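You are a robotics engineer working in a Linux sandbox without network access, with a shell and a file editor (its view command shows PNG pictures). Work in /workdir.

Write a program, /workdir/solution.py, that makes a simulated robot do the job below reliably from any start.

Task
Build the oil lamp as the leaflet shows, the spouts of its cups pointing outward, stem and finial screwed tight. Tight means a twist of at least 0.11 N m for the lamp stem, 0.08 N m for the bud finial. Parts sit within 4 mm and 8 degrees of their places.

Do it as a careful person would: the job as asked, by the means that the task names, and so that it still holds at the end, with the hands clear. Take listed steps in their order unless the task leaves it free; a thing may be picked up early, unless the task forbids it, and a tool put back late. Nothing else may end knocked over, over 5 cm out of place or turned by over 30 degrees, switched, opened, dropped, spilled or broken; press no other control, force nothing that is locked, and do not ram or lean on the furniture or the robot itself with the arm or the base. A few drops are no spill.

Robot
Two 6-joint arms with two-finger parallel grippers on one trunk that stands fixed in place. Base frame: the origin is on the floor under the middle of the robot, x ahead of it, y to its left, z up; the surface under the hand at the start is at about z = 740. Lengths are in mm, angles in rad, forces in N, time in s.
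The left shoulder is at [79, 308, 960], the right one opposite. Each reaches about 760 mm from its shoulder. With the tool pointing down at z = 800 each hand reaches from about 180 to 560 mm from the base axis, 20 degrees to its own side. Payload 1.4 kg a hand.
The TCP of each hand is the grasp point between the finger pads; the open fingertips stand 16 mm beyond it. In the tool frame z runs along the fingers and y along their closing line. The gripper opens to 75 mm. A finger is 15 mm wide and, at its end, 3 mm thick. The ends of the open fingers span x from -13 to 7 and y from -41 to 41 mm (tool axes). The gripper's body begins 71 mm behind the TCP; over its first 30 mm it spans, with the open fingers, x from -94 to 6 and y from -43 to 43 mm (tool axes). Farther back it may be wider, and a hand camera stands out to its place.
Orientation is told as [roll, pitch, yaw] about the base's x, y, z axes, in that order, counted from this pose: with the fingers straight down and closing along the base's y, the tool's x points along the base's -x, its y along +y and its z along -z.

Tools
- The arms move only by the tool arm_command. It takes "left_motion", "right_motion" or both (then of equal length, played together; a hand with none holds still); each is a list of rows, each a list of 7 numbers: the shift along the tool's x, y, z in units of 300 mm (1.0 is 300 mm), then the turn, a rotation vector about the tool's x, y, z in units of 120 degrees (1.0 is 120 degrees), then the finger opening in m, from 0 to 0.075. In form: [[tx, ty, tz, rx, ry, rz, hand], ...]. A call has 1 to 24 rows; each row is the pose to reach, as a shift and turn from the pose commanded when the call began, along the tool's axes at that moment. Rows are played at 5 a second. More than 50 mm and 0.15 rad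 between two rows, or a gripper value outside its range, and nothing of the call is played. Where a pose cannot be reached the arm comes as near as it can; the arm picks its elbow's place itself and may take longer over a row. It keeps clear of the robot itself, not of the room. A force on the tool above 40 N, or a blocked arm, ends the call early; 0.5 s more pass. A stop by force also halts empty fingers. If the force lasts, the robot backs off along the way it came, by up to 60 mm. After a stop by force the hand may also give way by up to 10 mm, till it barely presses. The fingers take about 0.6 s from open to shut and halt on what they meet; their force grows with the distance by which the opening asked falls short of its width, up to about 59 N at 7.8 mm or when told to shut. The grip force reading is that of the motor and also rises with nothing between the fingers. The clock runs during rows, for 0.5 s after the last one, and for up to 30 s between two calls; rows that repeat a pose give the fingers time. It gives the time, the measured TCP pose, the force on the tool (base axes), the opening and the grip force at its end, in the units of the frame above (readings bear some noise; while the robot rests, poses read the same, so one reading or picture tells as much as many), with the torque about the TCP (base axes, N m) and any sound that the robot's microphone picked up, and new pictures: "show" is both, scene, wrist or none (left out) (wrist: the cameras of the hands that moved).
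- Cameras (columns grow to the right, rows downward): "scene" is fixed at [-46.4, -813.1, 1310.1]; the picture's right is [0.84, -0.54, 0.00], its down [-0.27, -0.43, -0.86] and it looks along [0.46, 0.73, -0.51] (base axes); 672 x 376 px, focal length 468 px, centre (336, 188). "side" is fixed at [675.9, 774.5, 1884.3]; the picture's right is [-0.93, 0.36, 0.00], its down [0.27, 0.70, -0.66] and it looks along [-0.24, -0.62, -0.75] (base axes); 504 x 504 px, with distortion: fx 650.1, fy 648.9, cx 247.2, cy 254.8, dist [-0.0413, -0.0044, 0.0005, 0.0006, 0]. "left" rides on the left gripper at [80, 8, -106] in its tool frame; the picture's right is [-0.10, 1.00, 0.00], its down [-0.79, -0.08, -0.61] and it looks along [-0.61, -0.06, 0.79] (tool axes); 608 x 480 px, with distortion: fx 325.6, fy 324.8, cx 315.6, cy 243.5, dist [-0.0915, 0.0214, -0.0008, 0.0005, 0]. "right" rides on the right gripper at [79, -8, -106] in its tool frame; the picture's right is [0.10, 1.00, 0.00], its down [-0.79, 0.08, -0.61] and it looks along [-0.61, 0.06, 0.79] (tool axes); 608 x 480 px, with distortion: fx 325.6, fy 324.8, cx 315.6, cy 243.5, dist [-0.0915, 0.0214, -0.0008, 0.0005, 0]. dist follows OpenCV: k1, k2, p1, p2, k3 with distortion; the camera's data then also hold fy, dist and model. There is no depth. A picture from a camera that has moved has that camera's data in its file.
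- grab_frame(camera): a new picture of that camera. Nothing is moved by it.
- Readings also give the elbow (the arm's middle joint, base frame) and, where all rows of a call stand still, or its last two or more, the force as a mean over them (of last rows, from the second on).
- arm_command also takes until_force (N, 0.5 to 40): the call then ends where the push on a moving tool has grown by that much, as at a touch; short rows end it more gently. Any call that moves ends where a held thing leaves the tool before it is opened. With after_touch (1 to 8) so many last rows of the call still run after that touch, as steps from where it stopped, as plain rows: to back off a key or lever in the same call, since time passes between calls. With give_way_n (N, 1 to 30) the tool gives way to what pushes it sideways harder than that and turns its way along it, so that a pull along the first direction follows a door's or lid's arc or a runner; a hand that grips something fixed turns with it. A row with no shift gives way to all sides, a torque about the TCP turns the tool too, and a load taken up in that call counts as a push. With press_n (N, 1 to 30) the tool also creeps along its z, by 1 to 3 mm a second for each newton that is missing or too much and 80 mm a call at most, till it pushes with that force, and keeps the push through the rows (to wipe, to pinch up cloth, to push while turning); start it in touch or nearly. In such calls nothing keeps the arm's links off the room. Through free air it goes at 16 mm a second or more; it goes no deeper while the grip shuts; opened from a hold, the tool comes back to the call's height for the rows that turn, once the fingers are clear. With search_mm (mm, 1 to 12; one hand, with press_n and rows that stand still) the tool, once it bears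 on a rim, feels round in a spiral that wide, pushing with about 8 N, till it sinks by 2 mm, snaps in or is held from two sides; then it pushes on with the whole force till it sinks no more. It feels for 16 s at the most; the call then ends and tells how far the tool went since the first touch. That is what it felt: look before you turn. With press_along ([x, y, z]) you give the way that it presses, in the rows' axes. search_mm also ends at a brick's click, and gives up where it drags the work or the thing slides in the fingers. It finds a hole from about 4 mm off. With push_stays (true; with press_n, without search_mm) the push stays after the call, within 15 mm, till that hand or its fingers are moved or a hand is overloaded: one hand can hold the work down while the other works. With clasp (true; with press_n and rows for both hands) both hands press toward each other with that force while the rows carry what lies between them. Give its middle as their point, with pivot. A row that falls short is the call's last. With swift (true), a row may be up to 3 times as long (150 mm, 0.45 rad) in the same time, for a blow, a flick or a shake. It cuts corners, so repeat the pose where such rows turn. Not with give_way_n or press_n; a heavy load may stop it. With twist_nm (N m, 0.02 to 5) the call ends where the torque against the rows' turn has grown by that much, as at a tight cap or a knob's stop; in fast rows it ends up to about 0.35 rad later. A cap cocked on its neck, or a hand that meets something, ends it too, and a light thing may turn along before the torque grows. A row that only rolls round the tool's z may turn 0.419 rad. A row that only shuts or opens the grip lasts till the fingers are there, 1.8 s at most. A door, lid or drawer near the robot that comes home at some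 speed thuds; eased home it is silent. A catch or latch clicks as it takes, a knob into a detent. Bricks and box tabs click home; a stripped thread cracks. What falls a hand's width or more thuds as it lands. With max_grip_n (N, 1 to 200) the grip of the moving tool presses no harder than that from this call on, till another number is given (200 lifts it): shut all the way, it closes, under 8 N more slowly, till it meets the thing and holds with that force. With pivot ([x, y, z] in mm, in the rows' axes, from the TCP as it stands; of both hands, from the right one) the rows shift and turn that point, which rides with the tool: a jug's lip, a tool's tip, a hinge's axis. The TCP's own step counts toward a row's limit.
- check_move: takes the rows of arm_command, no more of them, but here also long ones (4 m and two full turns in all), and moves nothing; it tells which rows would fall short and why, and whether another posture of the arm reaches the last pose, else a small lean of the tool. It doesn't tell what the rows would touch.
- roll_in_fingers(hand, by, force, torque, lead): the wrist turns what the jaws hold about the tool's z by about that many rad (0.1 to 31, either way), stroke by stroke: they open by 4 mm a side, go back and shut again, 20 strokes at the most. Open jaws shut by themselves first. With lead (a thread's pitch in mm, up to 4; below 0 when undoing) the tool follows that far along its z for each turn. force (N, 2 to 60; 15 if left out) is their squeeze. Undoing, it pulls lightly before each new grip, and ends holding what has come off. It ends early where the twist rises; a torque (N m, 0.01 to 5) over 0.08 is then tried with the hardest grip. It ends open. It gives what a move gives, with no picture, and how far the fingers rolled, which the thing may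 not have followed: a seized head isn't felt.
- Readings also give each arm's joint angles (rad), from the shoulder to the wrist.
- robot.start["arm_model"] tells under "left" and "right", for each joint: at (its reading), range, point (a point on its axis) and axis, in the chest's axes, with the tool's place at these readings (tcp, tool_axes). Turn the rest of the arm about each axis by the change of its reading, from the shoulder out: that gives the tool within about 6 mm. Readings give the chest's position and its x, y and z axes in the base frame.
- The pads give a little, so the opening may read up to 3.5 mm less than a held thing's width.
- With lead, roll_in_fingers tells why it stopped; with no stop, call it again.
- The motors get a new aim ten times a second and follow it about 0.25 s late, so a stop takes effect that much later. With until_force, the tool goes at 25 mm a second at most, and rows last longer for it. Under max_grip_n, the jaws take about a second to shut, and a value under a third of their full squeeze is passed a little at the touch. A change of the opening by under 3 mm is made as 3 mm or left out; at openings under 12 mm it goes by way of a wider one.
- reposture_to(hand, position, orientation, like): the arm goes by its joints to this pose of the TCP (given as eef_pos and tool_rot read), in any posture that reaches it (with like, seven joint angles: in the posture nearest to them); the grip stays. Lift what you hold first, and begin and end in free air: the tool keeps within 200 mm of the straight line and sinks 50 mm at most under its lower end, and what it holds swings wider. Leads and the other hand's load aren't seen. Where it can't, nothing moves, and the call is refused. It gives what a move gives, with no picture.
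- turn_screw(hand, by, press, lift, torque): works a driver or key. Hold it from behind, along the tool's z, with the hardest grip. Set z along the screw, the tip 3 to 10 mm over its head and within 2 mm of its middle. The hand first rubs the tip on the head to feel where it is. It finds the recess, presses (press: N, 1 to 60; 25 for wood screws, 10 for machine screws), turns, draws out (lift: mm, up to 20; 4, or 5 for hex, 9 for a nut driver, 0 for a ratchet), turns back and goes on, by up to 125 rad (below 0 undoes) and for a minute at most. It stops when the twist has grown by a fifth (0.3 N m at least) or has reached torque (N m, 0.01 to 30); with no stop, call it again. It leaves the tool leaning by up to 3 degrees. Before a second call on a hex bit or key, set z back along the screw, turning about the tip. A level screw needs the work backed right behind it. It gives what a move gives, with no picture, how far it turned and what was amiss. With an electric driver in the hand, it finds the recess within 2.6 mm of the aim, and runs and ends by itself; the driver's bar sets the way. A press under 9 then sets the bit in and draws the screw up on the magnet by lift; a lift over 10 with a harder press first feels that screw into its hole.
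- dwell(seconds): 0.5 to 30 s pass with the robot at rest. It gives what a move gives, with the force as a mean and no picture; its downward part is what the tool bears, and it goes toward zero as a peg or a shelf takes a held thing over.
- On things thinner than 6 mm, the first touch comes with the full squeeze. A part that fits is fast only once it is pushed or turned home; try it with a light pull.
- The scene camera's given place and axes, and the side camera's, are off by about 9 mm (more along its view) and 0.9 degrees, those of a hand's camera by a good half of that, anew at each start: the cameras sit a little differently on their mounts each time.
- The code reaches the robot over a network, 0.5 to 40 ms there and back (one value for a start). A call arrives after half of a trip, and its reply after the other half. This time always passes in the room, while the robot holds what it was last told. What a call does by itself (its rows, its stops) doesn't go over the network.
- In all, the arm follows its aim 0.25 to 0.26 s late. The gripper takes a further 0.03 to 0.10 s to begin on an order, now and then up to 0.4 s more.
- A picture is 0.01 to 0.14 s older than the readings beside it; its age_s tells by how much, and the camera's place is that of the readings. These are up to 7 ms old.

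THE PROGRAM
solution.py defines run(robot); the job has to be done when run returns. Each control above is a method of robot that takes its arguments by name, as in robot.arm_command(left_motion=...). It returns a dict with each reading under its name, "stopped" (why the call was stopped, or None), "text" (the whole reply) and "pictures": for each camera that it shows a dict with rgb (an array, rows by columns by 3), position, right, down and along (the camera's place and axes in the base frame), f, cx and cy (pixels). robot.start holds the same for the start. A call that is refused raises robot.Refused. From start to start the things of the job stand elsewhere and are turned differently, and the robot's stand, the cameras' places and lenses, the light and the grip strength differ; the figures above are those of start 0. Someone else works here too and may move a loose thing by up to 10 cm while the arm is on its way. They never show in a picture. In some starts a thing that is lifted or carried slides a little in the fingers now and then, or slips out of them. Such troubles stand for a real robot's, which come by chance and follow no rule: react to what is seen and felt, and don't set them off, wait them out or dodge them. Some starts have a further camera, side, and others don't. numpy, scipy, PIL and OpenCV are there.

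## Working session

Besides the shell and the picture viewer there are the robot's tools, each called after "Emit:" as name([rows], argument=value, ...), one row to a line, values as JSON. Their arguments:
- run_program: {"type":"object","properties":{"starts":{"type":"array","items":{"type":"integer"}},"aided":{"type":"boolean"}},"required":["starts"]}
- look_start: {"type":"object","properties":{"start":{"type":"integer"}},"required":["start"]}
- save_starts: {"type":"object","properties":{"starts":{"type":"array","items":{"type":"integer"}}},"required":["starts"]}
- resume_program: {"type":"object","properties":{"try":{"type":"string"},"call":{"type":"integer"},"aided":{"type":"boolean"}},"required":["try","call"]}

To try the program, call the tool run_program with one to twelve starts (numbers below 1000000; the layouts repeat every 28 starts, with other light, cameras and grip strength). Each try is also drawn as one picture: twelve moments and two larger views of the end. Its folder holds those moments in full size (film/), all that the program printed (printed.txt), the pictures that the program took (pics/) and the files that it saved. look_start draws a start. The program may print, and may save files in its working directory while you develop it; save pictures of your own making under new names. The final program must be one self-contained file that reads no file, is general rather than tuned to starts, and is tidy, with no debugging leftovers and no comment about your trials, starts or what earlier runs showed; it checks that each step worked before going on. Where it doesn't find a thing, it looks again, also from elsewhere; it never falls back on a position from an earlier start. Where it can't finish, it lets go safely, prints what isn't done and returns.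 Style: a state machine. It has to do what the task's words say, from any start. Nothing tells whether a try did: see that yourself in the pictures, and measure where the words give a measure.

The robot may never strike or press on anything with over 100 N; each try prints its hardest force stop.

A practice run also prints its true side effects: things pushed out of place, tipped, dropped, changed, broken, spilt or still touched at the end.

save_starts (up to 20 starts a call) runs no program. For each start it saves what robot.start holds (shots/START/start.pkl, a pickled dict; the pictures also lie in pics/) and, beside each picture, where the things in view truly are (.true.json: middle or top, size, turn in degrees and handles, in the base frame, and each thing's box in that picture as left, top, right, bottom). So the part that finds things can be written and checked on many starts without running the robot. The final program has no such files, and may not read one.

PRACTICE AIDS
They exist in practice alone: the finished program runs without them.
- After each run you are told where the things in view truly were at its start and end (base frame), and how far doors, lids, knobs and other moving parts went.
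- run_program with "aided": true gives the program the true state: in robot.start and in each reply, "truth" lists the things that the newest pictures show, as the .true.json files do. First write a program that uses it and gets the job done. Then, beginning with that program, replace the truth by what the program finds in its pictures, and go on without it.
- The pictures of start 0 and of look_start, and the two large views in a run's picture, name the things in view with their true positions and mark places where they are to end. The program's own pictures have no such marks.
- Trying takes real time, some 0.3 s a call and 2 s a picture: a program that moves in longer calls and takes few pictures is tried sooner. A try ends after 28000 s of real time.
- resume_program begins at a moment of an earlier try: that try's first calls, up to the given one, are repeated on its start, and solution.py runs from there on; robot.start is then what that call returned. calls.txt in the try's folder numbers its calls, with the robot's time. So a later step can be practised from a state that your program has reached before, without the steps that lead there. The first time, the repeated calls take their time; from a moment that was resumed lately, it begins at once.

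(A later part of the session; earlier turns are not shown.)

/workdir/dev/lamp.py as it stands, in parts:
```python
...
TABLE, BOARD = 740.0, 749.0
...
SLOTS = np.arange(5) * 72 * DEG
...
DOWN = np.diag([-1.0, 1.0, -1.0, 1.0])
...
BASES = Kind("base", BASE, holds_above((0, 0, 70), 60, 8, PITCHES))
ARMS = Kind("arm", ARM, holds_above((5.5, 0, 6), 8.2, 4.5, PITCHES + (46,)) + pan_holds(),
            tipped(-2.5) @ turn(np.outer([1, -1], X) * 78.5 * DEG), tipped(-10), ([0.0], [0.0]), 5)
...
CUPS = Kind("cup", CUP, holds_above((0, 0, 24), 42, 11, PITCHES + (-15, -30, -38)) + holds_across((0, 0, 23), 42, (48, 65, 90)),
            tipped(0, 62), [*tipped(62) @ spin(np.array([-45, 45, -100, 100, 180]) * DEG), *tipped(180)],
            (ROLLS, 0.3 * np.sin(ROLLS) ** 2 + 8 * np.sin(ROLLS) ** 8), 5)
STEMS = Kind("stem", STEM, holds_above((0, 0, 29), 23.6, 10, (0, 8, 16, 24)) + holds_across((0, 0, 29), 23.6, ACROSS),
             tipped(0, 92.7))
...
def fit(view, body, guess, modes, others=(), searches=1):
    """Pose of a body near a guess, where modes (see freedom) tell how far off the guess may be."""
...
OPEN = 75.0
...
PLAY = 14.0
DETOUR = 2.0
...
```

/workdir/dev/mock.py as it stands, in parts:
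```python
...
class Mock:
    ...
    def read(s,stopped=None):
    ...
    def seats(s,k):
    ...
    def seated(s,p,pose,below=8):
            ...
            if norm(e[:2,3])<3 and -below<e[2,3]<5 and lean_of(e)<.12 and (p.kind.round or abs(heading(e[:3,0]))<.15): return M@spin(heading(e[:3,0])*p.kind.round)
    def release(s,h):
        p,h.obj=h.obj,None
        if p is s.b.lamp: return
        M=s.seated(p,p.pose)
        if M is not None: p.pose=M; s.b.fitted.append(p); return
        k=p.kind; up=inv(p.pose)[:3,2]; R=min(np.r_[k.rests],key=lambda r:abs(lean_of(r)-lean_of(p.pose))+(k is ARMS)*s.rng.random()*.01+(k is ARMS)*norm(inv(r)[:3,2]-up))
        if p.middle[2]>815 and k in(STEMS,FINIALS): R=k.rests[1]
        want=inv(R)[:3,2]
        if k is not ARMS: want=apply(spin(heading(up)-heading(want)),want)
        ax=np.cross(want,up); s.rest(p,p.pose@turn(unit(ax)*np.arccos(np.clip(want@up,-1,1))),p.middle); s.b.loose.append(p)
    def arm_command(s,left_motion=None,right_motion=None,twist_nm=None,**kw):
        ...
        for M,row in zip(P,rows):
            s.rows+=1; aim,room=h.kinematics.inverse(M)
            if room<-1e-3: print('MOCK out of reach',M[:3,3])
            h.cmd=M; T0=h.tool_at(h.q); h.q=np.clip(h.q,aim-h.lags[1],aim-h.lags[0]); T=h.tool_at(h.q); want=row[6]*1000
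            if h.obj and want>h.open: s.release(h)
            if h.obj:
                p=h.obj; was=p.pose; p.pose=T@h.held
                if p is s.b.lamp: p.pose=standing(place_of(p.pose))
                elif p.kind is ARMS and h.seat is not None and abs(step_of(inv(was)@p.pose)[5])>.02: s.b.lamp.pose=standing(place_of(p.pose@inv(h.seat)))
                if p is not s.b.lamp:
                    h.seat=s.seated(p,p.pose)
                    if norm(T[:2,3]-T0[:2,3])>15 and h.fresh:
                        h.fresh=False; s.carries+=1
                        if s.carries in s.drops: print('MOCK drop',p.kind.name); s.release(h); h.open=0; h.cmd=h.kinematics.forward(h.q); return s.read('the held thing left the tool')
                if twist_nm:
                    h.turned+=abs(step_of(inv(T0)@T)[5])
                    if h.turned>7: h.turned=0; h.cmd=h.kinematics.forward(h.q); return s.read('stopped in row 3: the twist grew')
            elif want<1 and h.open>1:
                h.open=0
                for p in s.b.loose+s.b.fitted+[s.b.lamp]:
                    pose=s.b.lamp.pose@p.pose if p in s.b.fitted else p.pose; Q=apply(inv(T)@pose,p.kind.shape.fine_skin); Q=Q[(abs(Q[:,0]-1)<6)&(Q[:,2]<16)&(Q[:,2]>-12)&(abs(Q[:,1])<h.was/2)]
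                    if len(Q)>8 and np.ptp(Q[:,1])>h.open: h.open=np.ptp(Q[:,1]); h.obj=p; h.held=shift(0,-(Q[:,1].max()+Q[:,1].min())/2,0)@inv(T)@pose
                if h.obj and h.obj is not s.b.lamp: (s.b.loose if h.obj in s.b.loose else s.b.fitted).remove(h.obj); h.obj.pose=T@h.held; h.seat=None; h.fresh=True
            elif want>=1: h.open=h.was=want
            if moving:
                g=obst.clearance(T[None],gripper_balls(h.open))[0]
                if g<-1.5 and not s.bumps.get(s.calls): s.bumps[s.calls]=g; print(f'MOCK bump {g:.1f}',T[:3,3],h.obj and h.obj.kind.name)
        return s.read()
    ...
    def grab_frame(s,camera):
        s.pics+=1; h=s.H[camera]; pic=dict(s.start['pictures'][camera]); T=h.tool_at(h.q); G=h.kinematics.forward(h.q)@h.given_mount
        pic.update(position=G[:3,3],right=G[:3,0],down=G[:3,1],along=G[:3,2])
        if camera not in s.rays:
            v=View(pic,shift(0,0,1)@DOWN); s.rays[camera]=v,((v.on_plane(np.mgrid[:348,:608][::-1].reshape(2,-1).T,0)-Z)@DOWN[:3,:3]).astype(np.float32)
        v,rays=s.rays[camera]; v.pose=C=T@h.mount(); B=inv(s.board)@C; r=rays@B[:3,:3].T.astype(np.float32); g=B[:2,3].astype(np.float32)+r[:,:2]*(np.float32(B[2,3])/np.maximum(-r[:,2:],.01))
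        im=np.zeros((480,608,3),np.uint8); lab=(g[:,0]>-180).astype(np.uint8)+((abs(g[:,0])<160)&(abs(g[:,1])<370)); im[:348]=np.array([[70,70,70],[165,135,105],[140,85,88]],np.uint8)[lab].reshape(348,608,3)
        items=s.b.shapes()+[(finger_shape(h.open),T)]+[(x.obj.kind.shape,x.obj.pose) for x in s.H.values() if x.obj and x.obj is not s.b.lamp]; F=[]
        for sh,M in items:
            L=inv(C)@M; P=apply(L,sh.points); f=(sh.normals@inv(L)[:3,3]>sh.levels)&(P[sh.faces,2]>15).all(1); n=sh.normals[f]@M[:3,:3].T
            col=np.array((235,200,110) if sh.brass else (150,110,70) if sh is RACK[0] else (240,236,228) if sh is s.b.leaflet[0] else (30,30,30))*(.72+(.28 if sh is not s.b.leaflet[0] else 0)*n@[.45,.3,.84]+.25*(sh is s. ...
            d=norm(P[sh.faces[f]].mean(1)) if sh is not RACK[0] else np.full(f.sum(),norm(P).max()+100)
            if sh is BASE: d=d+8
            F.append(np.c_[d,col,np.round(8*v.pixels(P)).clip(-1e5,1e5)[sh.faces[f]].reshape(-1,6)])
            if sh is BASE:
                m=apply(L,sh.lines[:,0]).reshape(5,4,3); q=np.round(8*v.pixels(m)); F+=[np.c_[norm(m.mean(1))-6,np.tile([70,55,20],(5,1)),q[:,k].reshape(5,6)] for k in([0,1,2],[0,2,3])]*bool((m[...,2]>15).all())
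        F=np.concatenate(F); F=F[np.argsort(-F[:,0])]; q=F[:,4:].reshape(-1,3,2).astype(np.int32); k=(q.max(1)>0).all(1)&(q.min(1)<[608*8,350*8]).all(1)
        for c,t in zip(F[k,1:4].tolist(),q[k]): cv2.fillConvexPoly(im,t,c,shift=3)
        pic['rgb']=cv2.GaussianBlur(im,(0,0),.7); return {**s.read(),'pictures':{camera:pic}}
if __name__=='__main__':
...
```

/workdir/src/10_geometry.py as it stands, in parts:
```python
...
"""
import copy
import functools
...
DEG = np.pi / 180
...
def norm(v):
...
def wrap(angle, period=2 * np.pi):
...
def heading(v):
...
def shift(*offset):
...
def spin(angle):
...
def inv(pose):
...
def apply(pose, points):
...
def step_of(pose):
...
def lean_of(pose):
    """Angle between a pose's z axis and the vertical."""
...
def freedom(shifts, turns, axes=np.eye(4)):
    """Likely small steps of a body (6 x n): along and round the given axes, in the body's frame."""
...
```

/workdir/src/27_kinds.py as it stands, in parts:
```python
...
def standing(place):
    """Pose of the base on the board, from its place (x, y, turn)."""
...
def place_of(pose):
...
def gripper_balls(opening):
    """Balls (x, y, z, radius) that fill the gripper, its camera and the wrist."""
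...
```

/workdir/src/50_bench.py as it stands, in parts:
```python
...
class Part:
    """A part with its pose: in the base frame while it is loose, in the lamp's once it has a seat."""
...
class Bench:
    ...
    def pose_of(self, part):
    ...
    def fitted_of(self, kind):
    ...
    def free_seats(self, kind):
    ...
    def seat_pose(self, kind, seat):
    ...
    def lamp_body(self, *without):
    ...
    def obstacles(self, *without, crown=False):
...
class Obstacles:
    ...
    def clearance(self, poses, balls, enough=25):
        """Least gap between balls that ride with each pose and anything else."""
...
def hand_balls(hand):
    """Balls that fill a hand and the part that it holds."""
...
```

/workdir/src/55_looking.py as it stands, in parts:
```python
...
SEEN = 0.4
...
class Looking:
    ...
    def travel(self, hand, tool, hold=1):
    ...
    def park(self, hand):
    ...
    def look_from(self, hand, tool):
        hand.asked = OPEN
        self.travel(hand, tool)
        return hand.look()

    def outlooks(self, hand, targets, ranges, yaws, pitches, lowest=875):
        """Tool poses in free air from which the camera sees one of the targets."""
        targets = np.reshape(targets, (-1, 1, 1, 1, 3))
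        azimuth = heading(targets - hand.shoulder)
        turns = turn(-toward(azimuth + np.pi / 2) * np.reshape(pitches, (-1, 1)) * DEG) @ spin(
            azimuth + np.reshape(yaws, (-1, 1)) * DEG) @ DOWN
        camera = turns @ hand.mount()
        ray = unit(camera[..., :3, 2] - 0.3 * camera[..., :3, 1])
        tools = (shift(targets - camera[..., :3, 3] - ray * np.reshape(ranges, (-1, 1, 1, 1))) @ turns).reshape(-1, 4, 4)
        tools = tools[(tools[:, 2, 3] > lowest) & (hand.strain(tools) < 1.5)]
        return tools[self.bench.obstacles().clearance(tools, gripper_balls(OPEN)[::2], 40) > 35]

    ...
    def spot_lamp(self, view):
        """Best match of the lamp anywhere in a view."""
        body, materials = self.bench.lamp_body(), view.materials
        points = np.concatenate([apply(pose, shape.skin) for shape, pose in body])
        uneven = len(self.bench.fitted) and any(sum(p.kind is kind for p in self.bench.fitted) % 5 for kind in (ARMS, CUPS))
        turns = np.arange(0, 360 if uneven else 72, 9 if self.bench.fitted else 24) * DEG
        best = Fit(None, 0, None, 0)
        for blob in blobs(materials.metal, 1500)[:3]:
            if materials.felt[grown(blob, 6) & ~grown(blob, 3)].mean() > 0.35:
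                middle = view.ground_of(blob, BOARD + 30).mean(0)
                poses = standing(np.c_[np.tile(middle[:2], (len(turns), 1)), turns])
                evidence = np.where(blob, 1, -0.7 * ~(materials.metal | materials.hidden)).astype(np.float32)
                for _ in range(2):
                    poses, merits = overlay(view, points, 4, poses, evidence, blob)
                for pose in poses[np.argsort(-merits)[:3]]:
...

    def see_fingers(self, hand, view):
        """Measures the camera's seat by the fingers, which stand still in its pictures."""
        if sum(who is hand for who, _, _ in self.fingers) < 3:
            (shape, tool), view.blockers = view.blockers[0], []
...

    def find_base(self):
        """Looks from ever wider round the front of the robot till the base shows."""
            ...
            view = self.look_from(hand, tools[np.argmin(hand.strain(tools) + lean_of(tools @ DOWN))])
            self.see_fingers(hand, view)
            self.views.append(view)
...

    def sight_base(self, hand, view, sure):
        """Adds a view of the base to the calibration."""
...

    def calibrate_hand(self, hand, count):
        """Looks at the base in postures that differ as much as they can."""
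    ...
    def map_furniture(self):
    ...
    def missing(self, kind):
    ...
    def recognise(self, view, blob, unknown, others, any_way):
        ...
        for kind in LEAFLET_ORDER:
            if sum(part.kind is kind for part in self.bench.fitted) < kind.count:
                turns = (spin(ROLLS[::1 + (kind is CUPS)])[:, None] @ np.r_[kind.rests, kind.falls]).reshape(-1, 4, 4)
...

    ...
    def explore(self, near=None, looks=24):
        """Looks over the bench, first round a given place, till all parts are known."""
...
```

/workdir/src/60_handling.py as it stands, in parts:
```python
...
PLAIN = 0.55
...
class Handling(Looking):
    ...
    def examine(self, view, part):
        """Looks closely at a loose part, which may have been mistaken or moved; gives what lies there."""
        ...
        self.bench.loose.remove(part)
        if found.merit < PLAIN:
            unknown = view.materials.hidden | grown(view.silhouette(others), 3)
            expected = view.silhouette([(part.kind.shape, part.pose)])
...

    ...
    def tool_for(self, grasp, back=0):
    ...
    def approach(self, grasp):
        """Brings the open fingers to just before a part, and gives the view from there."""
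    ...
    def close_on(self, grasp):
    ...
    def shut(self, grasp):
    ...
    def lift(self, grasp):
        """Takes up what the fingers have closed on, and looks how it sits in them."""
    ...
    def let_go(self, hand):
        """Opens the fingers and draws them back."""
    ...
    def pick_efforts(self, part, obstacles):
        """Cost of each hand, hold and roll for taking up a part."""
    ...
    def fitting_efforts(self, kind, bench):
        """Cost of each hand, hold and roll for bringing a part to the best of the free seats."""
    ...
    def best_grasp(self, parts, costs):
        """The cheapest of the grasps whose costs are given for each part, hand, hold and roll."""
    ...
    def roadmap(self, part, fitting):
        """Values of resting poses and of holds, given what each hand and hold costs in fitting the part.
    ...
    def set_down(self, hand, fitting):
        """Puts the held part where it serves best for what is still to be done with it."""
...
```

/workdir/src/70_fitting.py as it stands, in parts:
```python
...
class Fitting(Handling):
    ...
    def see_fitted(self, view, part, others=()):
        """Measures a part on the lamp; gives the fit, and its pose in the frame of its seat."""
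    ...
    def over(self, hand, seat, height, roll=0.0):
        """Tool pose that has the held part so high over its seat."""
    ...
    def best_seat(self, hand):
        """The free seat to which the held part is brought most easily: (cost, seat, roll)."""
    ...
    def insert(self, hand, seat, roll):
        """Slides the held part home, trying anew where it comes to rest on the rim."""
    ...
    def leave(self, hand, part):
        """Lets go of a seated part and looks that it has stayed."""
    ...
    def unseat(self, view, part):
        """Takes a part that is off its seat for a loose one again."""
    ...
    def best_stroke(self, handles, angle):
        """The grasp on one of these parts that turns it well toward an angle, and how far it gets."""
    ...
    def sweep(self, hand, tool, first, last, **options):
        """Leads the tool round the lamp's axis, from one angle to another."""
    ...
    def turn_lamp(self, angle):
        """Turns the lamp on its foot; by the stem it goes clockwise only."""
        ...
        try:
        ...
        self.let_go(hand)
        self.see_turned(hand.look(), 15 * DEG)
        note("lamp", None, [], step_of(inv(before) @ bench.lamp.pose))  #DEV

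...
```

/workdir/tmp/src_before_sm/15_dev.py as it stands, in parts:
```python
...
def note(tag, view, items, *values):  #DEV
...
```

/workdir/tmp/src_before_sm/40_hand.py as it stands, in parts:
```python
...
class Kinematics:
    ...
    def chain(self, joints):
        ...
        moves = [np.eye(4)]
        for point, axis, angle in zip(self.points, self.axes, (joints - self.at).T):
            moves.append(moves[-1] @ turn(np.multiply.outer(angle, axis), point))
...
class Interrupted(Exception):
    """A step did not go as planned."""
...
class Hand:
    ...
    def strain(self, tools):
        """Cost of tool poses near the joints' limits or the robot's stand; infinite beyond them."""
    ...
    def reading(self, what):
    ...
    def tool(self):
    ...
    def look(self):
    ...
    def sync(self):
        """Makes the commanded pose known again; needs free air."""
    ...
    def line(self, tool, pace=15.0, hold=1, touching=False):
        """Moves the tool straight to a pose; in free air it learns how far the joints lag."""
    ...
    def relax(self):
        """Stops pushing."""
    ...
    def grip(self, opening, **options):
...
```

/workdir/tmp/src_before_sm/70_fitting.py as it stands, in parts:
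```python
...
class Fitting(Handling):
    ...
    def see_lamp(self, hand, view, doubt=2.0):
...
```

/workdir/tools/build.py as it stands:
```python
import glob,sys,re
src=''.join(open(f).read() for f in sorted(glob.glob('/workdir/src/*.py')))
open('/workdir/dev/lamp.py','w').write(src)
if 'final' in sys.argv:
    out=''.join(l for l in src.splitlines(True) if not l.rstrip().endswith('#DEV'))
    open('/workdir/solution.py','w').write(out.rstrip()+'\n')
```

```bash
cd /workdir; python - <<'E'
p='src/70_fitting.py'; s=open(p).read()
a=s.index('        self.see_turned(hand.look(), 15 * DEG)')
s=s[:a]+'''        self.see_lamp(hand.look(), 5, (0, -12, 12))
        note("lamp", None, [], step_of(inv(before) @ bench.lamp.pose))  #DEV

    def screw(self, part):
        """Turns a seated part clockwise, stroke by stroke, till the whole lamp turns along on the felt."""
        grasp, angle = self.best_stroke([part], -170 * DEG)
        hand, bench = grasp.hand, self.bench
        self.see_lamp(self.approach(grasp), 5)
        self.close_on(grasp)
        start = shift(-bench.pose_of(part)[:3, 3]) @ self.tool_for(grasp)
        for _ in range(int((part.kind.thread + 4) * 2 * np.pi / -angle)):
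            before = bench.lamp.pose
            self.sweep(hand, shift(bench.pose_of(part)[:3, 3] - 2 * Z) @ start, 0, angle)
            moment, force = hand.reading("moment"), hand.reading("contact_force")  #DEV
            extra = {k: v for k, v in hand.reply.items() if not k.startswith(("left", "right", "chest")) and k not in ("text", "pictures", "truth", "stopped", "time")}  #DEV
            hand.relax()
            hand.grip(grasp.width + 2 * PLAY)
            view = hand.look()
            self.see_lamp(view, 5, range(-36, 36, 12))
            height = self.see_fitted(view, part)[1][2, 3]
            note("screwed", None, [], height, step_of(inv(before) @ bench.lamp.pose), moment, force, extra)  #DEV
            if abs(wrap(heading((inv(before) @ bench.lamp.pose)[:3, 0]), SLOTS[1])) > 10 * DEG:
                return self.let_go(hand)
            self.sweep(hand, shift(bench.pose_of(part)[:3, 3] + Z) @ start, angle, 0)
            self.shut(grasp)
        raise Interrupted(f"the {part.kind.name} does not get tight")
'''
open(p,'w').write(s)

p='src/55_looking.py'; s=open(p).read()
s=s.replace('''        hand.asked = OPEN
        self.travel(hand, tool)
        return hand.look()
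''','''        hand.asked = 0 if hand.part else OPEN
        self.travel(hand, tool)
        view = hand.look()
        view.blockers += [(hand.part.kind.shape, view.tool @ hand.held)] if hand.part else []
        return view
''')
s=s.replace("clearance(tools, gripper_balls(OPEN)[::2], 40) > 35]","clearance(tools, (hand_balls(hand) if hand.part else gripper_balls(OPEN))[::2], 40) > 35]")
s=s.replace('''    def see_fingers(self''','''    def see_lamp(self, view, doubt=2.0, turns=(0,)):
        """Corrects the lamp's pose, where it is about doubt mm off and has turned by about one of these degrees."""
        lamp, hand = self.bench.lamp, view.hand
        others = [(hand.part.kind.shape, view.tool @ hand.held)] if hand.part else []
        modes = freedom([doubt, doubt, 1], [0.004, 0.004, 0.012 * doubt], shift(0, 0, 70))
        found = max((fit(view, self.bench.lamp_body(), standing(place_of(lamp.pose) + angle * DEG * Z), modes, others,
                         1 + (doubt > 2)) for angle in turns), key=lambda each: each.score)
        self.lamp_score = found.score  #DEV
        if doubt > 3 or found.score < SEEN: note("lamp", view, [(shape, found.pose @ M) for shape, M in self.bench.lamp_body()], found.score, found.count, step_of(inv(lamp.pose) @ found.pose))  #DEV
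        if found.score < SEEN:
            raise Interrupted("the lamp is not where it was")
        lamp.pose = found.pose

    def see_fingers(self''')
a=s.index('    def find_base'); b=s.index('    def sight_base')
s=s[:a]+'''    def overlook(self, hand, target, ranges=(330, 380, 430)):
        """A view of a place from well above it."""
        tools = self.outlooks(hand, target, ranges, (-60, -30, 0, 30, 60), (0, 12, 24, 36), 930)
        if not len(tools):
            raise Interrupted("no place to look from")
        return self.look_from(hand, tools[np.argmin(hand.strain(tools) + lean_of(tools @ DOWN))])

    def find_lamp(self, hand=None):
        """Looks from ever wider round the front of the robot till the lamp shows; gives the hand that saw it."""
        spots = [(450, -60), (450, 60), (400, -330), (400, 330), (600, -200), (600, 200), (250, -560), (250, 560)]
        for x, y in ([self.bench.lamp.pose[:2, 3]] if self.bench.lamp else []) + spots:
            view = self.overlook(hand or self.hands[int(y < 0)], (x, y, BOARD))
            self.see_fingers(view.hand, view)
            self.views.append(view)
            found = self.spot_lamp(view)
            note("lamp?", view, [(shape, found.pose @ M) for shape, M in self.bench.lamp_body() if found.pose is not None], found.score, found.count)  #DEV
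            if found.score > 0.45:
                self.bench.lamp = Part(BASES, standing(place_of(found.pose)))
                return view.hand
        raise Interrupted("the lamp's base is nowhere to be seen")

'''+s[b:]
s=s.replace("def see_fingers(self, hand, view):\n        \"\"\"Measures the camera's seat by the fingers, which stand still in its pictures.\"\"\"\n        if sum(who is hand for who, _, _ in self.fingers) < 3:","def see_fingers(self, view):\n        \"\"\"Measures the camera's seat by the fingers, which stand still in its pictures.\"\"\"\n        hand = view.hand\n        if not hand.part and sum(who is hand for who, _, _ in self.fingers) < 3:")
s=s.replace("self.see_fingers(view.hand, view)","self.see_fingers(view)").replace("self.see_fingers(hand, view)","self.see_fingers(view)")
s=s.replace("if sum(part.kind is kind for part in self.bench.fitted) < kind.count:","if self.bench.free_seats(kind):")
s=s.replace("uneven = len(self.bench.fitted) and any(sum(p.kind is kind for p in self.bench.fitted) % 5 for kind in (ARMS, CUPS))","uneven = any(len(self.bench.fitted_of(kind)) % 5 for kind in (ARMS, CUPS))")
open(p,'w').write(s)
E
cat > src/80_states.py <<'E'


# ---------------------------------------------------------------------------------------------
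# The job
# ---------------------------------------------------------------------------------------------

EASY = 3.0
PATIENCE = 24


class Builder(Fitting):
    """The state machine. Each state is a method that does its step, checks it, and gives the next state."""

    def __init__(self, robot):
        super().__init__(robot)
        self.troubles = (Interrupted, robot.Refused)
        self.grasp = self.fitting = self.angle = self.lost_at = None
        self.direct = self.surveyed = self.cleared = False
        self.best_progress = self.attempts = self.refits = 0

    def run(self):
        state = self.survey
        while state:
            note("STATE", None, [], state.__name__)  #DEV
            try:
                state = state()
            except self.troubles as trouble:
                print(f"{state.__name__}: {trouble}")
                self.attempts += 2
                state = self.recover
            if state and self.attempts > PATIENCE:
                state = self.give_up

    @property
    def holder(self):
        return next((hand for hand in self.hands if hand.part), None)

    def slack_screw(self):
        return next((part for part in self.bench.fitted if part.kind.thread and not part.tight), None)

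    def next_kind(self):
        return next((kind for kind in LEAFLET_ORDER if self.bench.free_seats(kind)), None)

    def loose_of(self, kind):
        return [part for part in self.bench.loose if part.kind is kind]

    def all_picks(self, parts, bench):
        return np.array([self.pick_efforts(part, bench.obstacles(part)) for part in parts])

    # States

    def survey(self):
        """Finds the base, calibrates both arms on it, and maps the bench."""
        first = self.find_lamp()
        self.places.append(place_of(self.bench.lamp.pose))
        for hand in sorted(self.hands, key=lambda hand: hand is not first):
            self.calibrate_hand(hand, 7)
        self.map_furniture()
        self.explore()
        self.surveyed = True
        return self.choose

    def search(self):
        """Looks for the parts whose places are not known."""
        self.explore(self.lost_at)
        self.lost_at = None
        lacking = [kind.name for kind in LEAFLET_ORDER if self.missing(kind) > 0]
        if lacking:
            print("not found:", ", ".join(lacking))
            self.attempts += 6
        return self.choose

    def choose(self):
        """Decides what the leaflet asks for next, and how to go about it."""
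        progress = len(self.bench.fitted) + sum(part.tight for part in self.bench.fitted)
        self.attempts = 0 if progress > self.best_progress else self.attempts + 1
        self.best_progress = max(progress, self.best_progress)
        kind = self.next_kind()
        if self.slack_screw():
            return self.tighten
        if not kind:
            return self.inspect
        if not self.loose_of(kind) or self.lost_at is not None:
            return self.search
        return self.plan if self.cleared else self.clear

    def clear(self):
        """Picks out a part that could hardly be taken from under the lamp's arms later."""
        bench = self.bench
        for part in sorted(bench.loose, key=lambda part: norm(part.middle - bench.lamp.middle)):
            if part.kind is not ARMS and norm((part.middle - bench.lamp.middle)[:2]) < 220:
                now, later = (self.pick_efforts(part, bench.obstacles(part, crown=crown)) for crown in (False, True))
                if later.min() > now.min() + 1:
                    self.fitting = self.fitting_efforts(part.kind, bench).min(-1).clip(max=20)
                    onward = self.roadmap(part, self.fitting)[2].clip(max=40)
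                    self.grasp, self.direct = self.best_grasp([part], (now + onward[..., None])[None]), False
                    note("clear", None, [], part.kind.name, part.middle, now.min(), later.min(), self.grasp.cost)  #DEV
                    self.attempts -= 1
                    return self.pick
        self.cleared = True
        return self.choose

    def plan(self):
        """Picks a part and a grasp, and weighs turning the lamp or laying the part elsewhere first."""
        kind, bench = self.next_kind(), self.bench
        parts = self.loose_of(kind)
        picks, fitting = self.all_picks(parts, bench), self.fitting_efforts(kind, bench)
        self.grasp, self.direct, self.angle = self.best_grasp(parts, picks + fitting), True, 0
        cost, best_fitting = self.grasp.cost, fitting
        blocked = not np.isfinite(picks.min())
        if kind.count > 1 or blocked:
            for angle in sorted(np.arange(-18, 0 if bench.fitted_of(STEMS) else 19) * 18 * DEG, key=abs):
                bother = 0.8 + 0.3 * abs(angle)
                if angle and cost > bother + kind.hold_costs.min() + 0.3 and (abs(angle) <= np.pi or bench.fitted_of(STEMS)):
                    turned = bench.turned(angle)
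                    fitted = self.fitting_efforts(kind, turned)
                    best_fitting = np.minimum(best_fitting, fitted + bother)
                    then = ((self.all_picks(parts, turned) if blocked else picks) + fitted).min() + bother
                    if then < cost:
                        cost, self.angle = then, angle
        self.fitting = best_fitting.min(-1)
        if cost > DETOUR + self.fitting.min() + 0.5:
            onward = self.roadmap(parts[picks.min((1, 2, 3)).argmin()], self.fitting)[2]
            detour = self.best_grasp(parts, picks + onward[..., None])
            if detour.cost < cost:
                cost, self.grasp, self.direct, self.angle = detour.cost, detour, False, 0
        note("plan", None, [], kind.name, self.grasp.part.middle, self.grasp.hand.name, self.direct, self.angle / DEG, cost, picks.min(), fitting.min())  #DEV
        if not np.isfinite(cost):
            self.lost_at = parts[0].middle
            bench.loose.remove(parts[0])
            raise Interrupted(f"no hand can take the {kind.name} as it lies")
        return self.turn if self.angle else self.pick

    def turn(self):
        self.turn_lamp(self.angle)
        return self.choose

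    def pick(self):
        """Looks at the part from close by, and takes it if it lies as planned."""
        grasp = self.grasp
        self.lost_at, planned = grasp.part.middle, self.tool_for(grasp)
        part = self.examine(self.approach(grasp), grasp.part)
        self.lost_at, change = None, step_of(inv(planned) @ part.pose @ grasp.pose)
        if part.kind is not grasp.part.kind or norm(change[:3]) > 16 or norm(change[3:]) > 12 * DEG:
            return self.choose
        grasp = grasp._replace(part=part)
        self.close_on(grasp)
        self.lift(grasp)
        self.refits = 0
        return self.mount if self.direct else self.lay_down

    def lay_down(self):
        self.direct = False
        self.set_down(self.holder, self.fitting)
        return self.choose

    def mount(self):
        """Puts the held part in its seat."""
        hand = self.holder
        part = hand.part
        cost, seat, roll = self.best_seat(hand)
        note("seat", None, [], part.kind.name, hand.name, seat, cost, roll / DEG, lean_of(self.over(hand, seat, 0, roll) @ DOWN) / DEG)  #DEV
        self.refits += 1
        if not np.isfinite(cost) or self.refits > 2:
            return self.lay_down
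        self.insert(hand, seat, roll)
        part.seat, part.pose = seat, inv(self.bench.lamp.pose) @ self.bench.seat_pose(part.kind, seat)
        self.bench.fitted.append(part)
        self.leave(hand, part)
        return self.choose

    def tighten(self):
        part = self.slack_screw()
        self.screw(part)
        part.tight = True
        return self.choose

    def inspect(self):
        """Looks the finished lamp over, and takes the hands away."""
        self.check_lamp(min(self.hands, key=lambda hand: hand in self.away))
        for hand in self.hands:
            self.park(hand)
        print("The lamp is built.")

    def recover(self):
        """Gets the working hand clear, and looks again at the lamp."""
        hand = self.holder or min(self.hands, key=lambda hand: hand in self.away)
        self.withdraw(hand)
        if not self.surveyed:
            return self.survey
        self.check_lamp(hand)
        if hand.part:
            return self.mount if self.direct else self.lay_down
        return self.choose

    def give_up(self):
        """Puts down what is held, takes the hands away and tells what is not done."""
        for hand in sorted(self.hands, key=lambda hand: not hand.part):
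            with contextlib.suppress(*self.troubles):
                self.withdraw(hand)
                if hand.part:
                    self.set_down(hand, self.fitting)
            with contextlib.suppress(*self.troubles):
                self.park(hand)
        undone = [f"{len(self.bench.free_seats(kind))} x {kind.name} not fitted"
                  for kind in LEAFLET_ORDER if self.bench.free_seats(kind)]
        undone += [f"{part.kind.name} not tight" for part in [self.slack_screw()] if part]
        print("Not done:", "; ".join(undone) or "the last look at the lamp")
        self.attempts = 0

    # Recovery

    def withdraw(self, hand):
        """Backs a hand off from whatever it was doing, and notices if it has lost its part."""
        if hand.part and hand.grip(0) < 0.5 * hand.width:
            print(f"the {hand.part.kind.name} has fallen")
            self.lost_at, hand.part = hand.tool[:3, 3], None
        with contextlib.suppress(Interrupted):
            if hand.part:
                hand.sync()
                hand.line(shift(0, 0, hand.part.kind.depth + 10) @ hand.tool, 6, touching=True)
            elif self.bench.obstacles().clearance(hand.tool, hand_balls(hand)) < 15:
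                self.let_go(hand)

    def check_lamp(self, hand):
        """Finds the lamp anew, and makes sure from two sides that the parts on it are in their seats."""
        bench, views = self.bench, []
        for yaws in ((-45, -25, 0), (45, 25)):
            tools = self.outlooks(hand, apply(bench.lamp.pose, 90 * Z), (220, 260, 300, 350), yaws, (0, 12, 24, 36), 930)
            if len(tools):
                distance = norm((tools @ hand.mount())[:, :3, 3] - bench.lamp.middle)
                views.append(self.look_from(hand, tools[np.argmin(hand.strain(tools) + distance / 200)]))
                try:
                    self.see_lamp(views[-1], 6, (0, -12, 12))
                except Interrupted:
                    self.find_lamp(hand)
                    self.cleared, views = False, []
        last = bench.fitted[-1].kind if bench.fitted else None
        for part in [part for part in bench.fitted if part.kind in (last, CUPS) and not part.tight]:
            fits = [self.see_fitted(view, part)[0] for view in views]
            if max((found.score for found in fits if found.count > 40), default=1) < 0.3:
                self.lost_at = bench.pose_of(part)[:3, 3]
                self.unseat(views[-1], part)


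def run(robot):
    Builder(robot).run()
E
sed -i 's/^import copy$/import contextlib\nimport copy/' src/10_geometry.py
cat > solution.py <<'E'
import sys,traceback; sys.path.insert(0,'/workdir/dev')
from ex import *
def run(robot):
    sys.stdout=open('out.txt','w',buffering=1); t0=time.time()
    try: Builder(robot).run()
    except Exception: print(traceback.format_exc())
    print('REAL',time.time()-t0)
E
cp solution.py tmp/devsol.py
python - <<'E'
p='/workdir/dev/mock.py'; s=open(p).read()
s=s.replace('''                elif p.kind is ARMS and h.seat''','''                elif p.kind.thread and h.seat is not None and s.screwed(h,p,was): pass
                elif p.kind is ARMS and h.seat''')
s=s.replace('''    def release(s,h):''','''    def screwed(s,h,p,was):
        d=step_of(p.pose@inv(was))[5]; t=s.__dict__.setdefault('turns',{}); t[p.kind]=t.get(p.kind,0)-d
        if t[p.kind]>4: s.b.lamp.pose=s.b.lamp.pose@spin(4-t[p.kind]); t[p.kind]=4
    def release(s,h):''')
a=s.index("                if twist_nm:"); b=s.index("            elif want<1")
s=s[:a]+s[b:]
s=s.replace("p.pose=T@h.held; h.seat=None; h.fresh=True","p.pose=T@h.held; h.seat=None; h.fresh=True")
s=s.replace("if norm(T[:2,3]-T0[:2,3])>15 and h.fresh:","if norm(T[:2,3]-T0[:2,3])>15 and h.fresh and h.seat is None:")
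open(p,'w').write(s)
E
python tools/build.py; timeout 550 python dev/mock.py 27; grep -v "miss\|sight\|rack\|explored\|part#\|base#" mock/m_start27/out.txt | cut -c1-150 | head -70
```

```text
27 32s calls 133 pics 66 rows 948 fitted 0 bumps 0 0 
1s STATE survey
1s fingers right 0.71 [ 0.93 -3.73 0.9 ][ 0.21 -0.57 -0. ]
1s lamp?#0 0.70 279
2s fingers right 0.71 [ 1.  -3.74 0.9 ][ 0.21 -0.6  0.01]
3s fingers right 0.71 [ 1.55 -3.68 0.77][ 0.22 -0.78 0.13]
7s errors right [0.0, 1.22, -0.53, -1.05, -0.26, -0.2] [ 0.91 -3.47 1.17][ 0.28 -0.58 -0.02] [-0.03 -0.02  0.01  0.05] [375.62  50.71  53.91]
8s fingers left 0.65 [-1.16 3.58 -2.19][-0.36 0.06 -0.55]
9s fingers left 0.68 [-1.07 3.82 -2.59][-0.32 0.03 -0.51]
12s fingers left 0.67 [-0.26 3.84 -2.52][-0.3 -0.24 -0.35]
16s errors left [0.46, 1.23, 0.54, -1.13, 0.65, -0.36] [-0.64 3.7 -1.99][-0.4 -0.12 -0.38] [-0.03  0.02 -0.24  0.06] [375.79  50.71  53.98]
25s STATE choose
25s STATE clear
27s clear finial [416.58 -39.22 761.94] 0.00 inf 2.26
27s STATE pick
27s examine#35 finial 0.71 [ 2.06 -1.55 3.39][ 0.8 -0.03 0.11]
27s refind#36 finial 0.62 67 [ 0.59 -0.15 -0.09][-0.23 -0.25 -0.01]
27s at grasp [0.12 0.13 0.09][-0.01 -0.  0.01] [0, 0, 0]
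27s grip 21.61
27s held#37 0.60 0.62 91 [-0.44 0.13 0.8 ][-0.02 0.46 0.04]
27s STATE lay_down
29s set down finial left [293.96 229.09 749.  ] 0.00 0.40 0.26 63
29s held#38 0.66 0.67 90 [ 0.23 0.01 -0.17][-0.2 -0.89 -0.39]
29s down [ 0.43 -0.2 -5.02][ 0.05 -0.  0.07] [0, 0, 0]
29s examine#39 finial 0.71 [-0.07 0.23 7.04][ 0.36 -0.25 0.96]
29s STATE choose
29s STATE clear
30s clear cup [502.04  88.52 762.09] 0.00 6.85 2.00
30s STATE pick
31s examine#40 cup 0.53 [1.  0.5 0.44][-0.27 -0.23 -0.32]
34s anew#41 cup 0.54 [501.99  89.59 762.57] 0.51
34s refind#42 cup 0.54 213 [ 0.02 -0.03 -0.1 ][-0.  0.16 0.33]
34s at grasp [-0.05 -0.02 0.07][ 0. 0. -0.] [0, 0, 0]
34s grip 42.00
34s held#43 0.53 0.53 234 [ 0.08 -0.02 0.14][-0.03 0.02 0.61]
34s STATE lay_down
35s set down cup left [474.38 166.71 749.  ] 0.00 0.10 0.03 39
35s held#44 0.53 0.53 235 [ 0.  -0.02 0.05][ 0.06 0.06 -0.09]
35s down [-0.04 0.07 -5.06][ 0. -0.  0.1] [0, 0, 0]
36s examine#45 cup 0.55 [-0.45 -0.01 4.69][0.12 0.37 0.79]
36s STATE choose
36s STATE clear
37s clear stem [236.45  42.59 761.57] 0.30 inf 3.85
37s STATE pick
37s examine#46 stem 0.69 [ 0.05 -1.5  2.25][ 0.29 -0.27 0.27]
38s refind#47 stem 0.67 226 [0.34 0.02 0.13][ 0.03 0.05 -0. ]
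38s at grasp [ 0.06 0.09 -0.01][0.02 0.04 0.04] [0, 0, 0]
38s grip 23.61
38s held#48 0.62 0.62 237 [-0.04 -0.16 0.51][ 0.18 -0.03 -0.01]
38s STATE lay_down
39s set down stem right [ 317.08 -135.79  762.58] 92.70 1.61 1.50 55
40s held#49 0.64 0.65 237 [-0.04 -0.06 0.08][ 0.07 -0.06 0.04]
40s down [ 5.  -0.05 0.66][ 0.03 0.02 -0.01] [0, 0, 0]
40s examine#50 stem 0.69 [-5.97 0.1 -0.52][ 0.06 -0.46 -0. ]
40s STATE choose
40s STATE clear
40s STATE choose
40s STATE plan
40s plan arm [399.71 342.22 780.37] left True 0.00 0.18 0.00 0.18
40s STATE pick
41s examine#51 arm 0.60 [-0.75 1.1  3.53][ 0.55 1.17 -0.17]
41s refind#52 arm 0.58 251 [-0.44 0.02 0.16][-0.07 0.28 -0.03]
41s at grasp [-0.02 -0.04 0.03][-0.04 0.  0.03] [0, 0, 0]
41s grip 0
41s STATE recover
41s lamp#53 0.67 412 [-0.05 0.14 0.44][-0.15 0.05 0.15]
42s lamp#54 0.69 425 [-0.05 -0.04 0.11][-0.05 -0.1  0.18]
42s STATE choose
42s STATE plan
42s plan arm [398.51 343.25 783.13] left True 0.00 0.18 0.00 0.18
42s STATE pick
```

```bash
cd /workdir; sed -i 's/(Q\[:,2\]<16)/(Q[:,2]<19.5)/' dev/mock.py; cat > tools/brief.py <<'E'
"brief.py run [regex to drop] : condensed log"
import sys,glob,re
f=(glob.glob(f'/workdir/runs/{sys.argv[1]}*')+glob.glob(f'/workdir/mock/{sys.argv[1]}'))[0]+'/out.txt'
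keep=sys.argv[2] if len(sys.argv)>2 else r'^(?!\d+s )|plan|clear |seat |set down|stroke|unseat|anew|turned|STATE (recover|search|give)'
for l in open(f):
    if re.search(keep,l): print(re.sub(r'\s+',' ',l.strip()).replace('[ ','[')[:170])
E
(timeout 560 python dev/mock.py 27 & timeout 560 python dev/mock.py 5; wait); python tools/brief.py m_start27 | head -80
```

```text
5 138s calls 180 pics 111 rows 1405 fitted 0 bumps 3 -2.1681215041871296 
27 165s calls 236 pics 166 rows 2102 fitted 2 bumps 6 -1.8038377075266938 
36s clear finial [416.58 -39.22 761.94] 0.00 inf 2.26
38s set down finial left [293.96 229.09 749. ] 0.00 0.40 0.26 63
40s clear cup [502.04 88.52 762.09] 0.00 6.85 2.00
44s anew#41 cup 0.54 [501.99 89.59 762.57] 0.51
45s set down cup left [474.38 166.71 749. ] 0.00 0.10 0.03 39
47s clear stem [236.45 42.59 761.57] 0.30 inf 3.85
50s set down stem right [317.08 -135.79 762.58] 92.70 1.61 1.50 55
50s STATE plan
50s plan arm [399.71 342.22 780.37] left True 0.00 0.18 0.00 0.18
51s seat arm left 4 0.06 0.00 4.82
53s STATE plan
54s plan arm [399.99 383.75 780.22] left True 0.00 0.18 0.00 0.18
54s seat arm left 3 0.17 0.00 5.17
MOCK bump -1.6 [374.26 28.64 840.91] arm
MOCK bump -1.8 [373.4 29.62 840.98] arm
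58s unseated#75 0.08 [0.89 8.56 10.31][-2.41 9.25 2.03]
mount: the arm does not sit in its place
58s STATE recover
60s STATE plan
60s plan arm [401.58 259.4 779.43] left True 0.00 0.18 0.00 0.18
61s seat arm left 3 0.19 0.00 5.30
MOCK bump -1.8 [374.27 28.4 841.29] arm
MOCK bump -1.6 [373.35 29.28 841.37] arm
64s unseated#92 0.10 [1.18 8.46 10.07][-1.67 9.32 2.19]
mount: the arm does not sit in its place
64s STATE recover
66s STATE plan
66s plan arm [401.9 217.75 779.43] left True 0.00 0.18 0.00 0.18
67s seat arm left 3 0.22 0.00 5.42
MOCK bump -1.7 [374.21 28.52 841.17] arm
MOCK bump -1.8 [373.32 29.54 841.25] arm
69s unseated#109 0.10 [2.06 8.47 4.13][-2.25 -1.52 2.04]
mount: the arm does not sit in its place
69s STATE recover
71s STATE plan
71s plan arm [401.87 301.18 779.09] left True 0.00 0.24 0.04 0.18
72s seat arm left 3 0.16 0.00 5.19
75s STATE search
not found: arm
95s STATE plan
96s plan arm [375.58 -13.43 757.18] left True 0.00 inf inf 0.29
plan: no hand can take the arm as it lies
96s STATE recover
98s STATE search
not found: arm
145s STATE search
not found: arm
175s STATE plan
175s plan arm [375.53 -13.43 757.31] left False 0.00 10.45 5.76 0.29
pick: no free way for the arm
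176s STATE give_up
Not done: 3 x arm not fitted; 1 x collar not fitted; 1 x stem not fitted; 5 x cup not fitted; 1 x dish not fitted; 1 x finial not fitted
REAL 165.1497676372528
```

```bash
cd /workdir; python - <<'E'
p='/workdir/dev/mock.py'; s=open(p).read()
s=s.replace("below=8","below=14")
s=s.replace("        for c,t in zip(F[k,1:4].tolist(),q[k]): cv2.fillConvexPoly(im,t,c,shift=3)\n","        im=cv2.resize(im,None,fx=4,fy=4,interpolation=cv2.INTER_NEAREST)\n        for c,t in zip(F[k,1:4].tolist(),q[k]*4+12): cv2.fillConvexPoly(im,t,c,shift=3)\n        im=cv2.resize(im,None,fx=.25,fy=.25,interpolation=cv2.INTER_AREA)\n")
s=s.replace("if g<-1.5 and not","if g<-1.5 and not(h.obj and getattr(h,'seat',None) is not None) and not")
open(p,'w').write(s)
E
python tools/brief.py m_start5 | head -30; (timeout 570 python dev/mock.py 27 & timeout 570 python dev/mock.py 5; wait); python tools/brief.py m_start27 | grep -v STATE | head -80
```

```text
35s clear dish [660. -88.3 759.96] 0.52 inf 3.53
37s set down dish right [414.87 79.99 749. ] 0.00 1.16 1.01 13
38s clear stem [462.17 -234.95 761.41] 0.00 5.83 3.52
40s set down stem right [432.8 -225.17 762.58] 92.70 1.56 1.54 57
41s STATE plan
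41s plan arm [550.52 65.79 781.12] right True 0.00 2.61 0.00 0.50
44s anew#47 arm 0.49 [573.81 65.9 767.13] 0.51
45s seat arm right 0 0.13 0.00 37.79
47s unseated#60 0.35 [3.06 0.3 9.42][-0.18 12.86 0.21]
mount: the arm does not sit in its place
47s STATE recover
48s STATE plan
49s plan arm [550.75 106.65 780.94] right True 0.00 3.75 0.00 0.48
51s anew#64 arm 0.46 [589.76 107.97 768.38] 4.35
52s seat arm right 4 2.89 0.00 48.36
54s unseated#77 0.28 [0.27 -0.2 -2.42][-2.72 -9.87 0.77]
mount: the arm does not sit in its place
54s STATE recover
56s STATE plan
57s plan arm [550.95 148.11 780.66] left True 0.00 3.80 0.00 0.47
60s anew#81 arm 0.48 [630.91 148.54 768.61] 8.82
61s seat arm left 4 0.29 0.00 45.91
MOCK bump -2.2 [535.73 -104.11 839.03] arm
63s unseated#94 0.31 [0.43 -0.07 -0.46][1.65 -4.31 -0.23]
mount: the arm does not sit in its place
63s STATE recover
64s STATE plan
64s plan arm [551.67 189.78 780. ] left True 0.00 3.81 0.00 0.49
68s anew#98 arm 0.47 [634.34 190.44 767.78] 8.73
69s seat arm left 4 0.31 0.00 46.10
5 57s calls 83 pics 52 rows 657 fitted 2 bumps 0 0 
27 60s calls 116 pics 68 rows 874 fitted 3 bumps 0 0 
39s clear finial [415.84 -37.81 760.27] 0.00 inf 2.45
42s set down finial left [284.15 369.93 749. ] 0.00 0.47 0.25 61
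43s clear cup [501.54 88.48 761.98] 0.00 6.49 2.00
45s set down cup left [474.6 166.6 749. ] 0.00 0.11 0.03 38
47s clear stem [236.55 42.79 761.16] 0.30 inf 3.89
50s set down stem right [315.37 -135.05 762.58] 92.70 1.61 1.50 54
51s plan arm [400.99 299.65 779.72] left True 0.00 0.18 0.00 0.18
52s seat arm left 4 0.18 0.00 4.96
55s plan arm [401.93 216.67 779.29] left True 0.00 0.21 0.03 0.18
56s seat arm left 3 0.24 0.00 5.10
59s plan arm [401.79 341.69 779.25] left True 0.00 0.37 0.03 0.29
59s seat arm left 0 0.58 0.00 4.87
62s plan arm [402.17 258.29 779.09] left True -54.00 1.46 0.03 0.29
Traceback (most recent call last):
File "/workdir/solution.py", line 5, in run
try: Builder(robot).run()
~~~~~~~~~~~~~~~~~~^^
File "/workdir/dev/lamp.py", line 1824, in run
state = state()
File "/workdir/dev/lamp.py", line 1933, in turn
self.turn_lamp(self.angle)
~~~~~~~~~~~~~~^^^^^^^^^^^^
File "/workdir/dev/lamp.py", line 1761, in turn_lamp
grasp, angle = self.best_stroke(handles.values() or [bench.lamp], angle)
~~~~~~~~~~~~~~~~^^^^^^^^^^^^^^^^^^^^^^^^^^^^^^^^^^^^^^^^^
File "/workdir/dev/lamp.py", line 1738, in best_stroke
costs += np.where(reach > 0, 3 * (len(steps) - 1) / np.maximum(reach, 1), np.inf) + 0.3 * (hand in self.away)
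ValueError: non-broadcastable output operand with shape (33,1) doesn't match the broadcast shape (33,8)

REAL 60.4364960193634
```

```bash
cd /workdir; python - <<'E'
p='src/40_hand.py'; s=open(p).read()
s=s.replace("(joints - self.at).T):","np.moveaxis(joints - self.at, -1, 0)):"); open(p,'w').write(s)
p='src/60_handling.py'; s=open(p).read()
s=s.replace("        if found.merit < PLAIN:\n","        if found.merit < (SEEN if part.kind is ARMS else PLAIN):\n"); open(p,'w').write(s)
p='tools/brief.py'; s=open(p).read().replace("|plan|","|s plan|").replace("|clear |","|s clear |"); open(p,'w').write(s)
E
python tools/build.py; (timeout 570 python dev/mock.py 27 & timeout 570 python dev/mock.py 5; wait); python tools/brief.py m_start27 | tail -n +10 | head -60
```

```text
5 90s calls 165 pics 86 rows 1060 fitted 2 bumps 0 0 
27 98s calls 197 pics 102 rows 1257 fitted 3 bumps 0 0 
57s seat arm left 3 0.24 0.00 5.10
61s plan arm [401.79 341.69 779.25] left True 0.00 0.37 0.03 0.29
62s seat arm left 0 0.58 0.00 4.87
66s plan arm [402.17 258.29 779.09] left True -54.00 1.46 0.03 0.29
66s stroke arm left 3.27 5.15 -54.00 -54.00
turn: the fingers missed the arm
67s STATE recover
71s plan arm [402.17 258.29 779.09] left True -54.00 1.46 0.03 0.29
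71s stroke arm left 3.27 5.11 -54.00 -54.00
turn: the fingers missed the arm
73s STATE recover
76s plan arm [402.17 258.29 779.09] left True -54.00 1.46 0.03 0.29
76s stroke arm left 3.30 5.18 -54.00 -54.00
turn: the fingers missed the arm
77s STATE recover
81s plan arm [402.17 258.29 779.09] left True -54.00 1.46 0.03 0.29
81s stroke arm left 3.29 5.17 -54.00 -54.00
turn: the fingers missed the arm
82s STATE recover
86s plan arm [402.17 258.29 779.09] left True -54.00 1.46 0.03 0.29
86s stroke arm left 3.28 5.05 -54.00 -54.00
turn: the fingers missed the arm
87s STATE recover
91s plan arm [402.17 258.29 779.09] left True -54.00 1.46 0.03 0.29
91s stroke arm left 3.23 4.89 -54.00 -54.00
turn: the fingers missed the arm
92s STATE recover
95s plan arm [402.17 258.29 779.09] left True -54.00 1.46 0.03 0.29
95s stroke arm left 3.23 4.85 -54.00 -54.00
turn: the fingers missed the arm
96s STATE recover
99s plan arm [402.17 258.29 779.09] left True -54.00 1.46 0.03 0.29
99s stroke arm left 3.20 4.78 -54.00 -54.00
turn: the fingers missed the arm
100s STATE recover
102s plan arm [402.17 258.29 779.09] left True -54.00 1.46 0.03 0.29
102s stroke arm left 3.18 4.73 -54.00 -54.00
turn: the fingers missed the arm
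103s STATE give_up
Not done: 2 x arm not fitted; 1 x collar not fitted; 1 x stem not fitted; 5 x cup not fitted; 1 x dish not fitted; 1 x finial not fitted
REAL 97.88701725006104
```

```bash
cd /workdir; python - <<'E'
p='/workdir/dev/mock.py'; s=open(p).read()
s=s.replace("if len(Q)>8 and np.ptp(Q[:,1])>h.open:","if len(Q)>8 and np.ptp(Q[:,1])>h.open and not(h.obj and p is s.b.lamp):")
s=s.replace("h.obj.pose=T@h.held; h.seat=None; h.fresh=True","h.obj.pose=T@h.held; h.seat=s.seated(h.obj,h.obj.pose); h.fresh=True")
s=s.replace("(s.b.loose if h.obj in s.b.loose else s.b.fitted).remove(h.obj);","h.handle=h.obj in s.b.fitted; (s.b.loose if h.obj in s.b.loose else s.b.fitted).remove(h.obj);")
s=s.replace("p.kind is ARMS and h.seat is not None and abs","p.kind is ARMS and h.handle and h.seat is not None and abs")
open(p,'w').write(s)
E
(timeout 570 python dev/mock.py 27 & timeout 570 python dev/mock.py 5; wait); python tools/brief.py m_start27 | tail -n +13 | head -50
```

```text
5 118s calls 229 pics 132 rows 1846 fitted 5 bumps 1 -1.6883193927312783 
27 132s calls 188 pics 112 rows 1306 fitted 5 bumps 0 0 
62s plan arm [402.17 258.29 779.09] left True -54.00 1.46 0.03 0.29
62s stroke arm left 3.27 5.15 -54.00 -54.00
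63s turned -60.00 [0, 0, 0] [0, 0, 0]
65s plan arm [402.17 258.29 779.09] left True 0.00 0.38 0.03 0.24
66s seat arm left 1 0.75 0.00 4.98
71s plan arm [403.43 384.9 778.63] left True -72.00 2.03 0.03 0.47
71s stroke arm left 3.24 5.20 -72.00 -72.00
72s turned -78.00 [0, 0, 0] [0, 0, 0]
74s plan arm [403.43 384.9 778.63] left True 0.00 0.85 0.03 0.44
75s seat arm left 2 0.85 0.00 4.93
81s plan collar [238.02 288.55 746.17] left True 0.00 inf inf 0.00
plan: no hand can take the collar as it lies
81s STATE recover
86s STATE search
90s plan collar [237.91 288.53 746.38] left True 0.00 inf inf 0.00
plan: no hand can take the collar as it lies
90s STATE recover
95s STATE search
98s plan collar [237.9 288.52 746.36] left True 0.00 inf inf 0.00
plan: no hand can take the collar as it lies
98s STATE recover
104s STATE search
107s plan collar [237.9 288.52 746.36] left True 0.00 inf inf 0.00
plan: no hand can take the collar as it lies
107s STATE recover
113s STATE search
117s plan collar [237.9 288.52 746.36] left True 0.00 inf inf 0.00
plan: no hand can take the collar as it lies
117s STATE recover
122s STATE search
125s plan collar [237.9 288.52 746.4 ] left True 0.00 inf inf 0.00
plan: no hand can take the collar as it lies
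125s STATE recover
130s STATE search
134s plan collar [237.89 288.52 746.38] left True 0.00 inf inf 0.00
plan: no hand can take the collar as it lies
134s STATE give_up
Not done: 1 x collar not fitted; 1 x stem not fitted; 5 x cup not fitted; 1 x dish not fitted; 1 x finial not fitted
REAL 132.39591097831726
```

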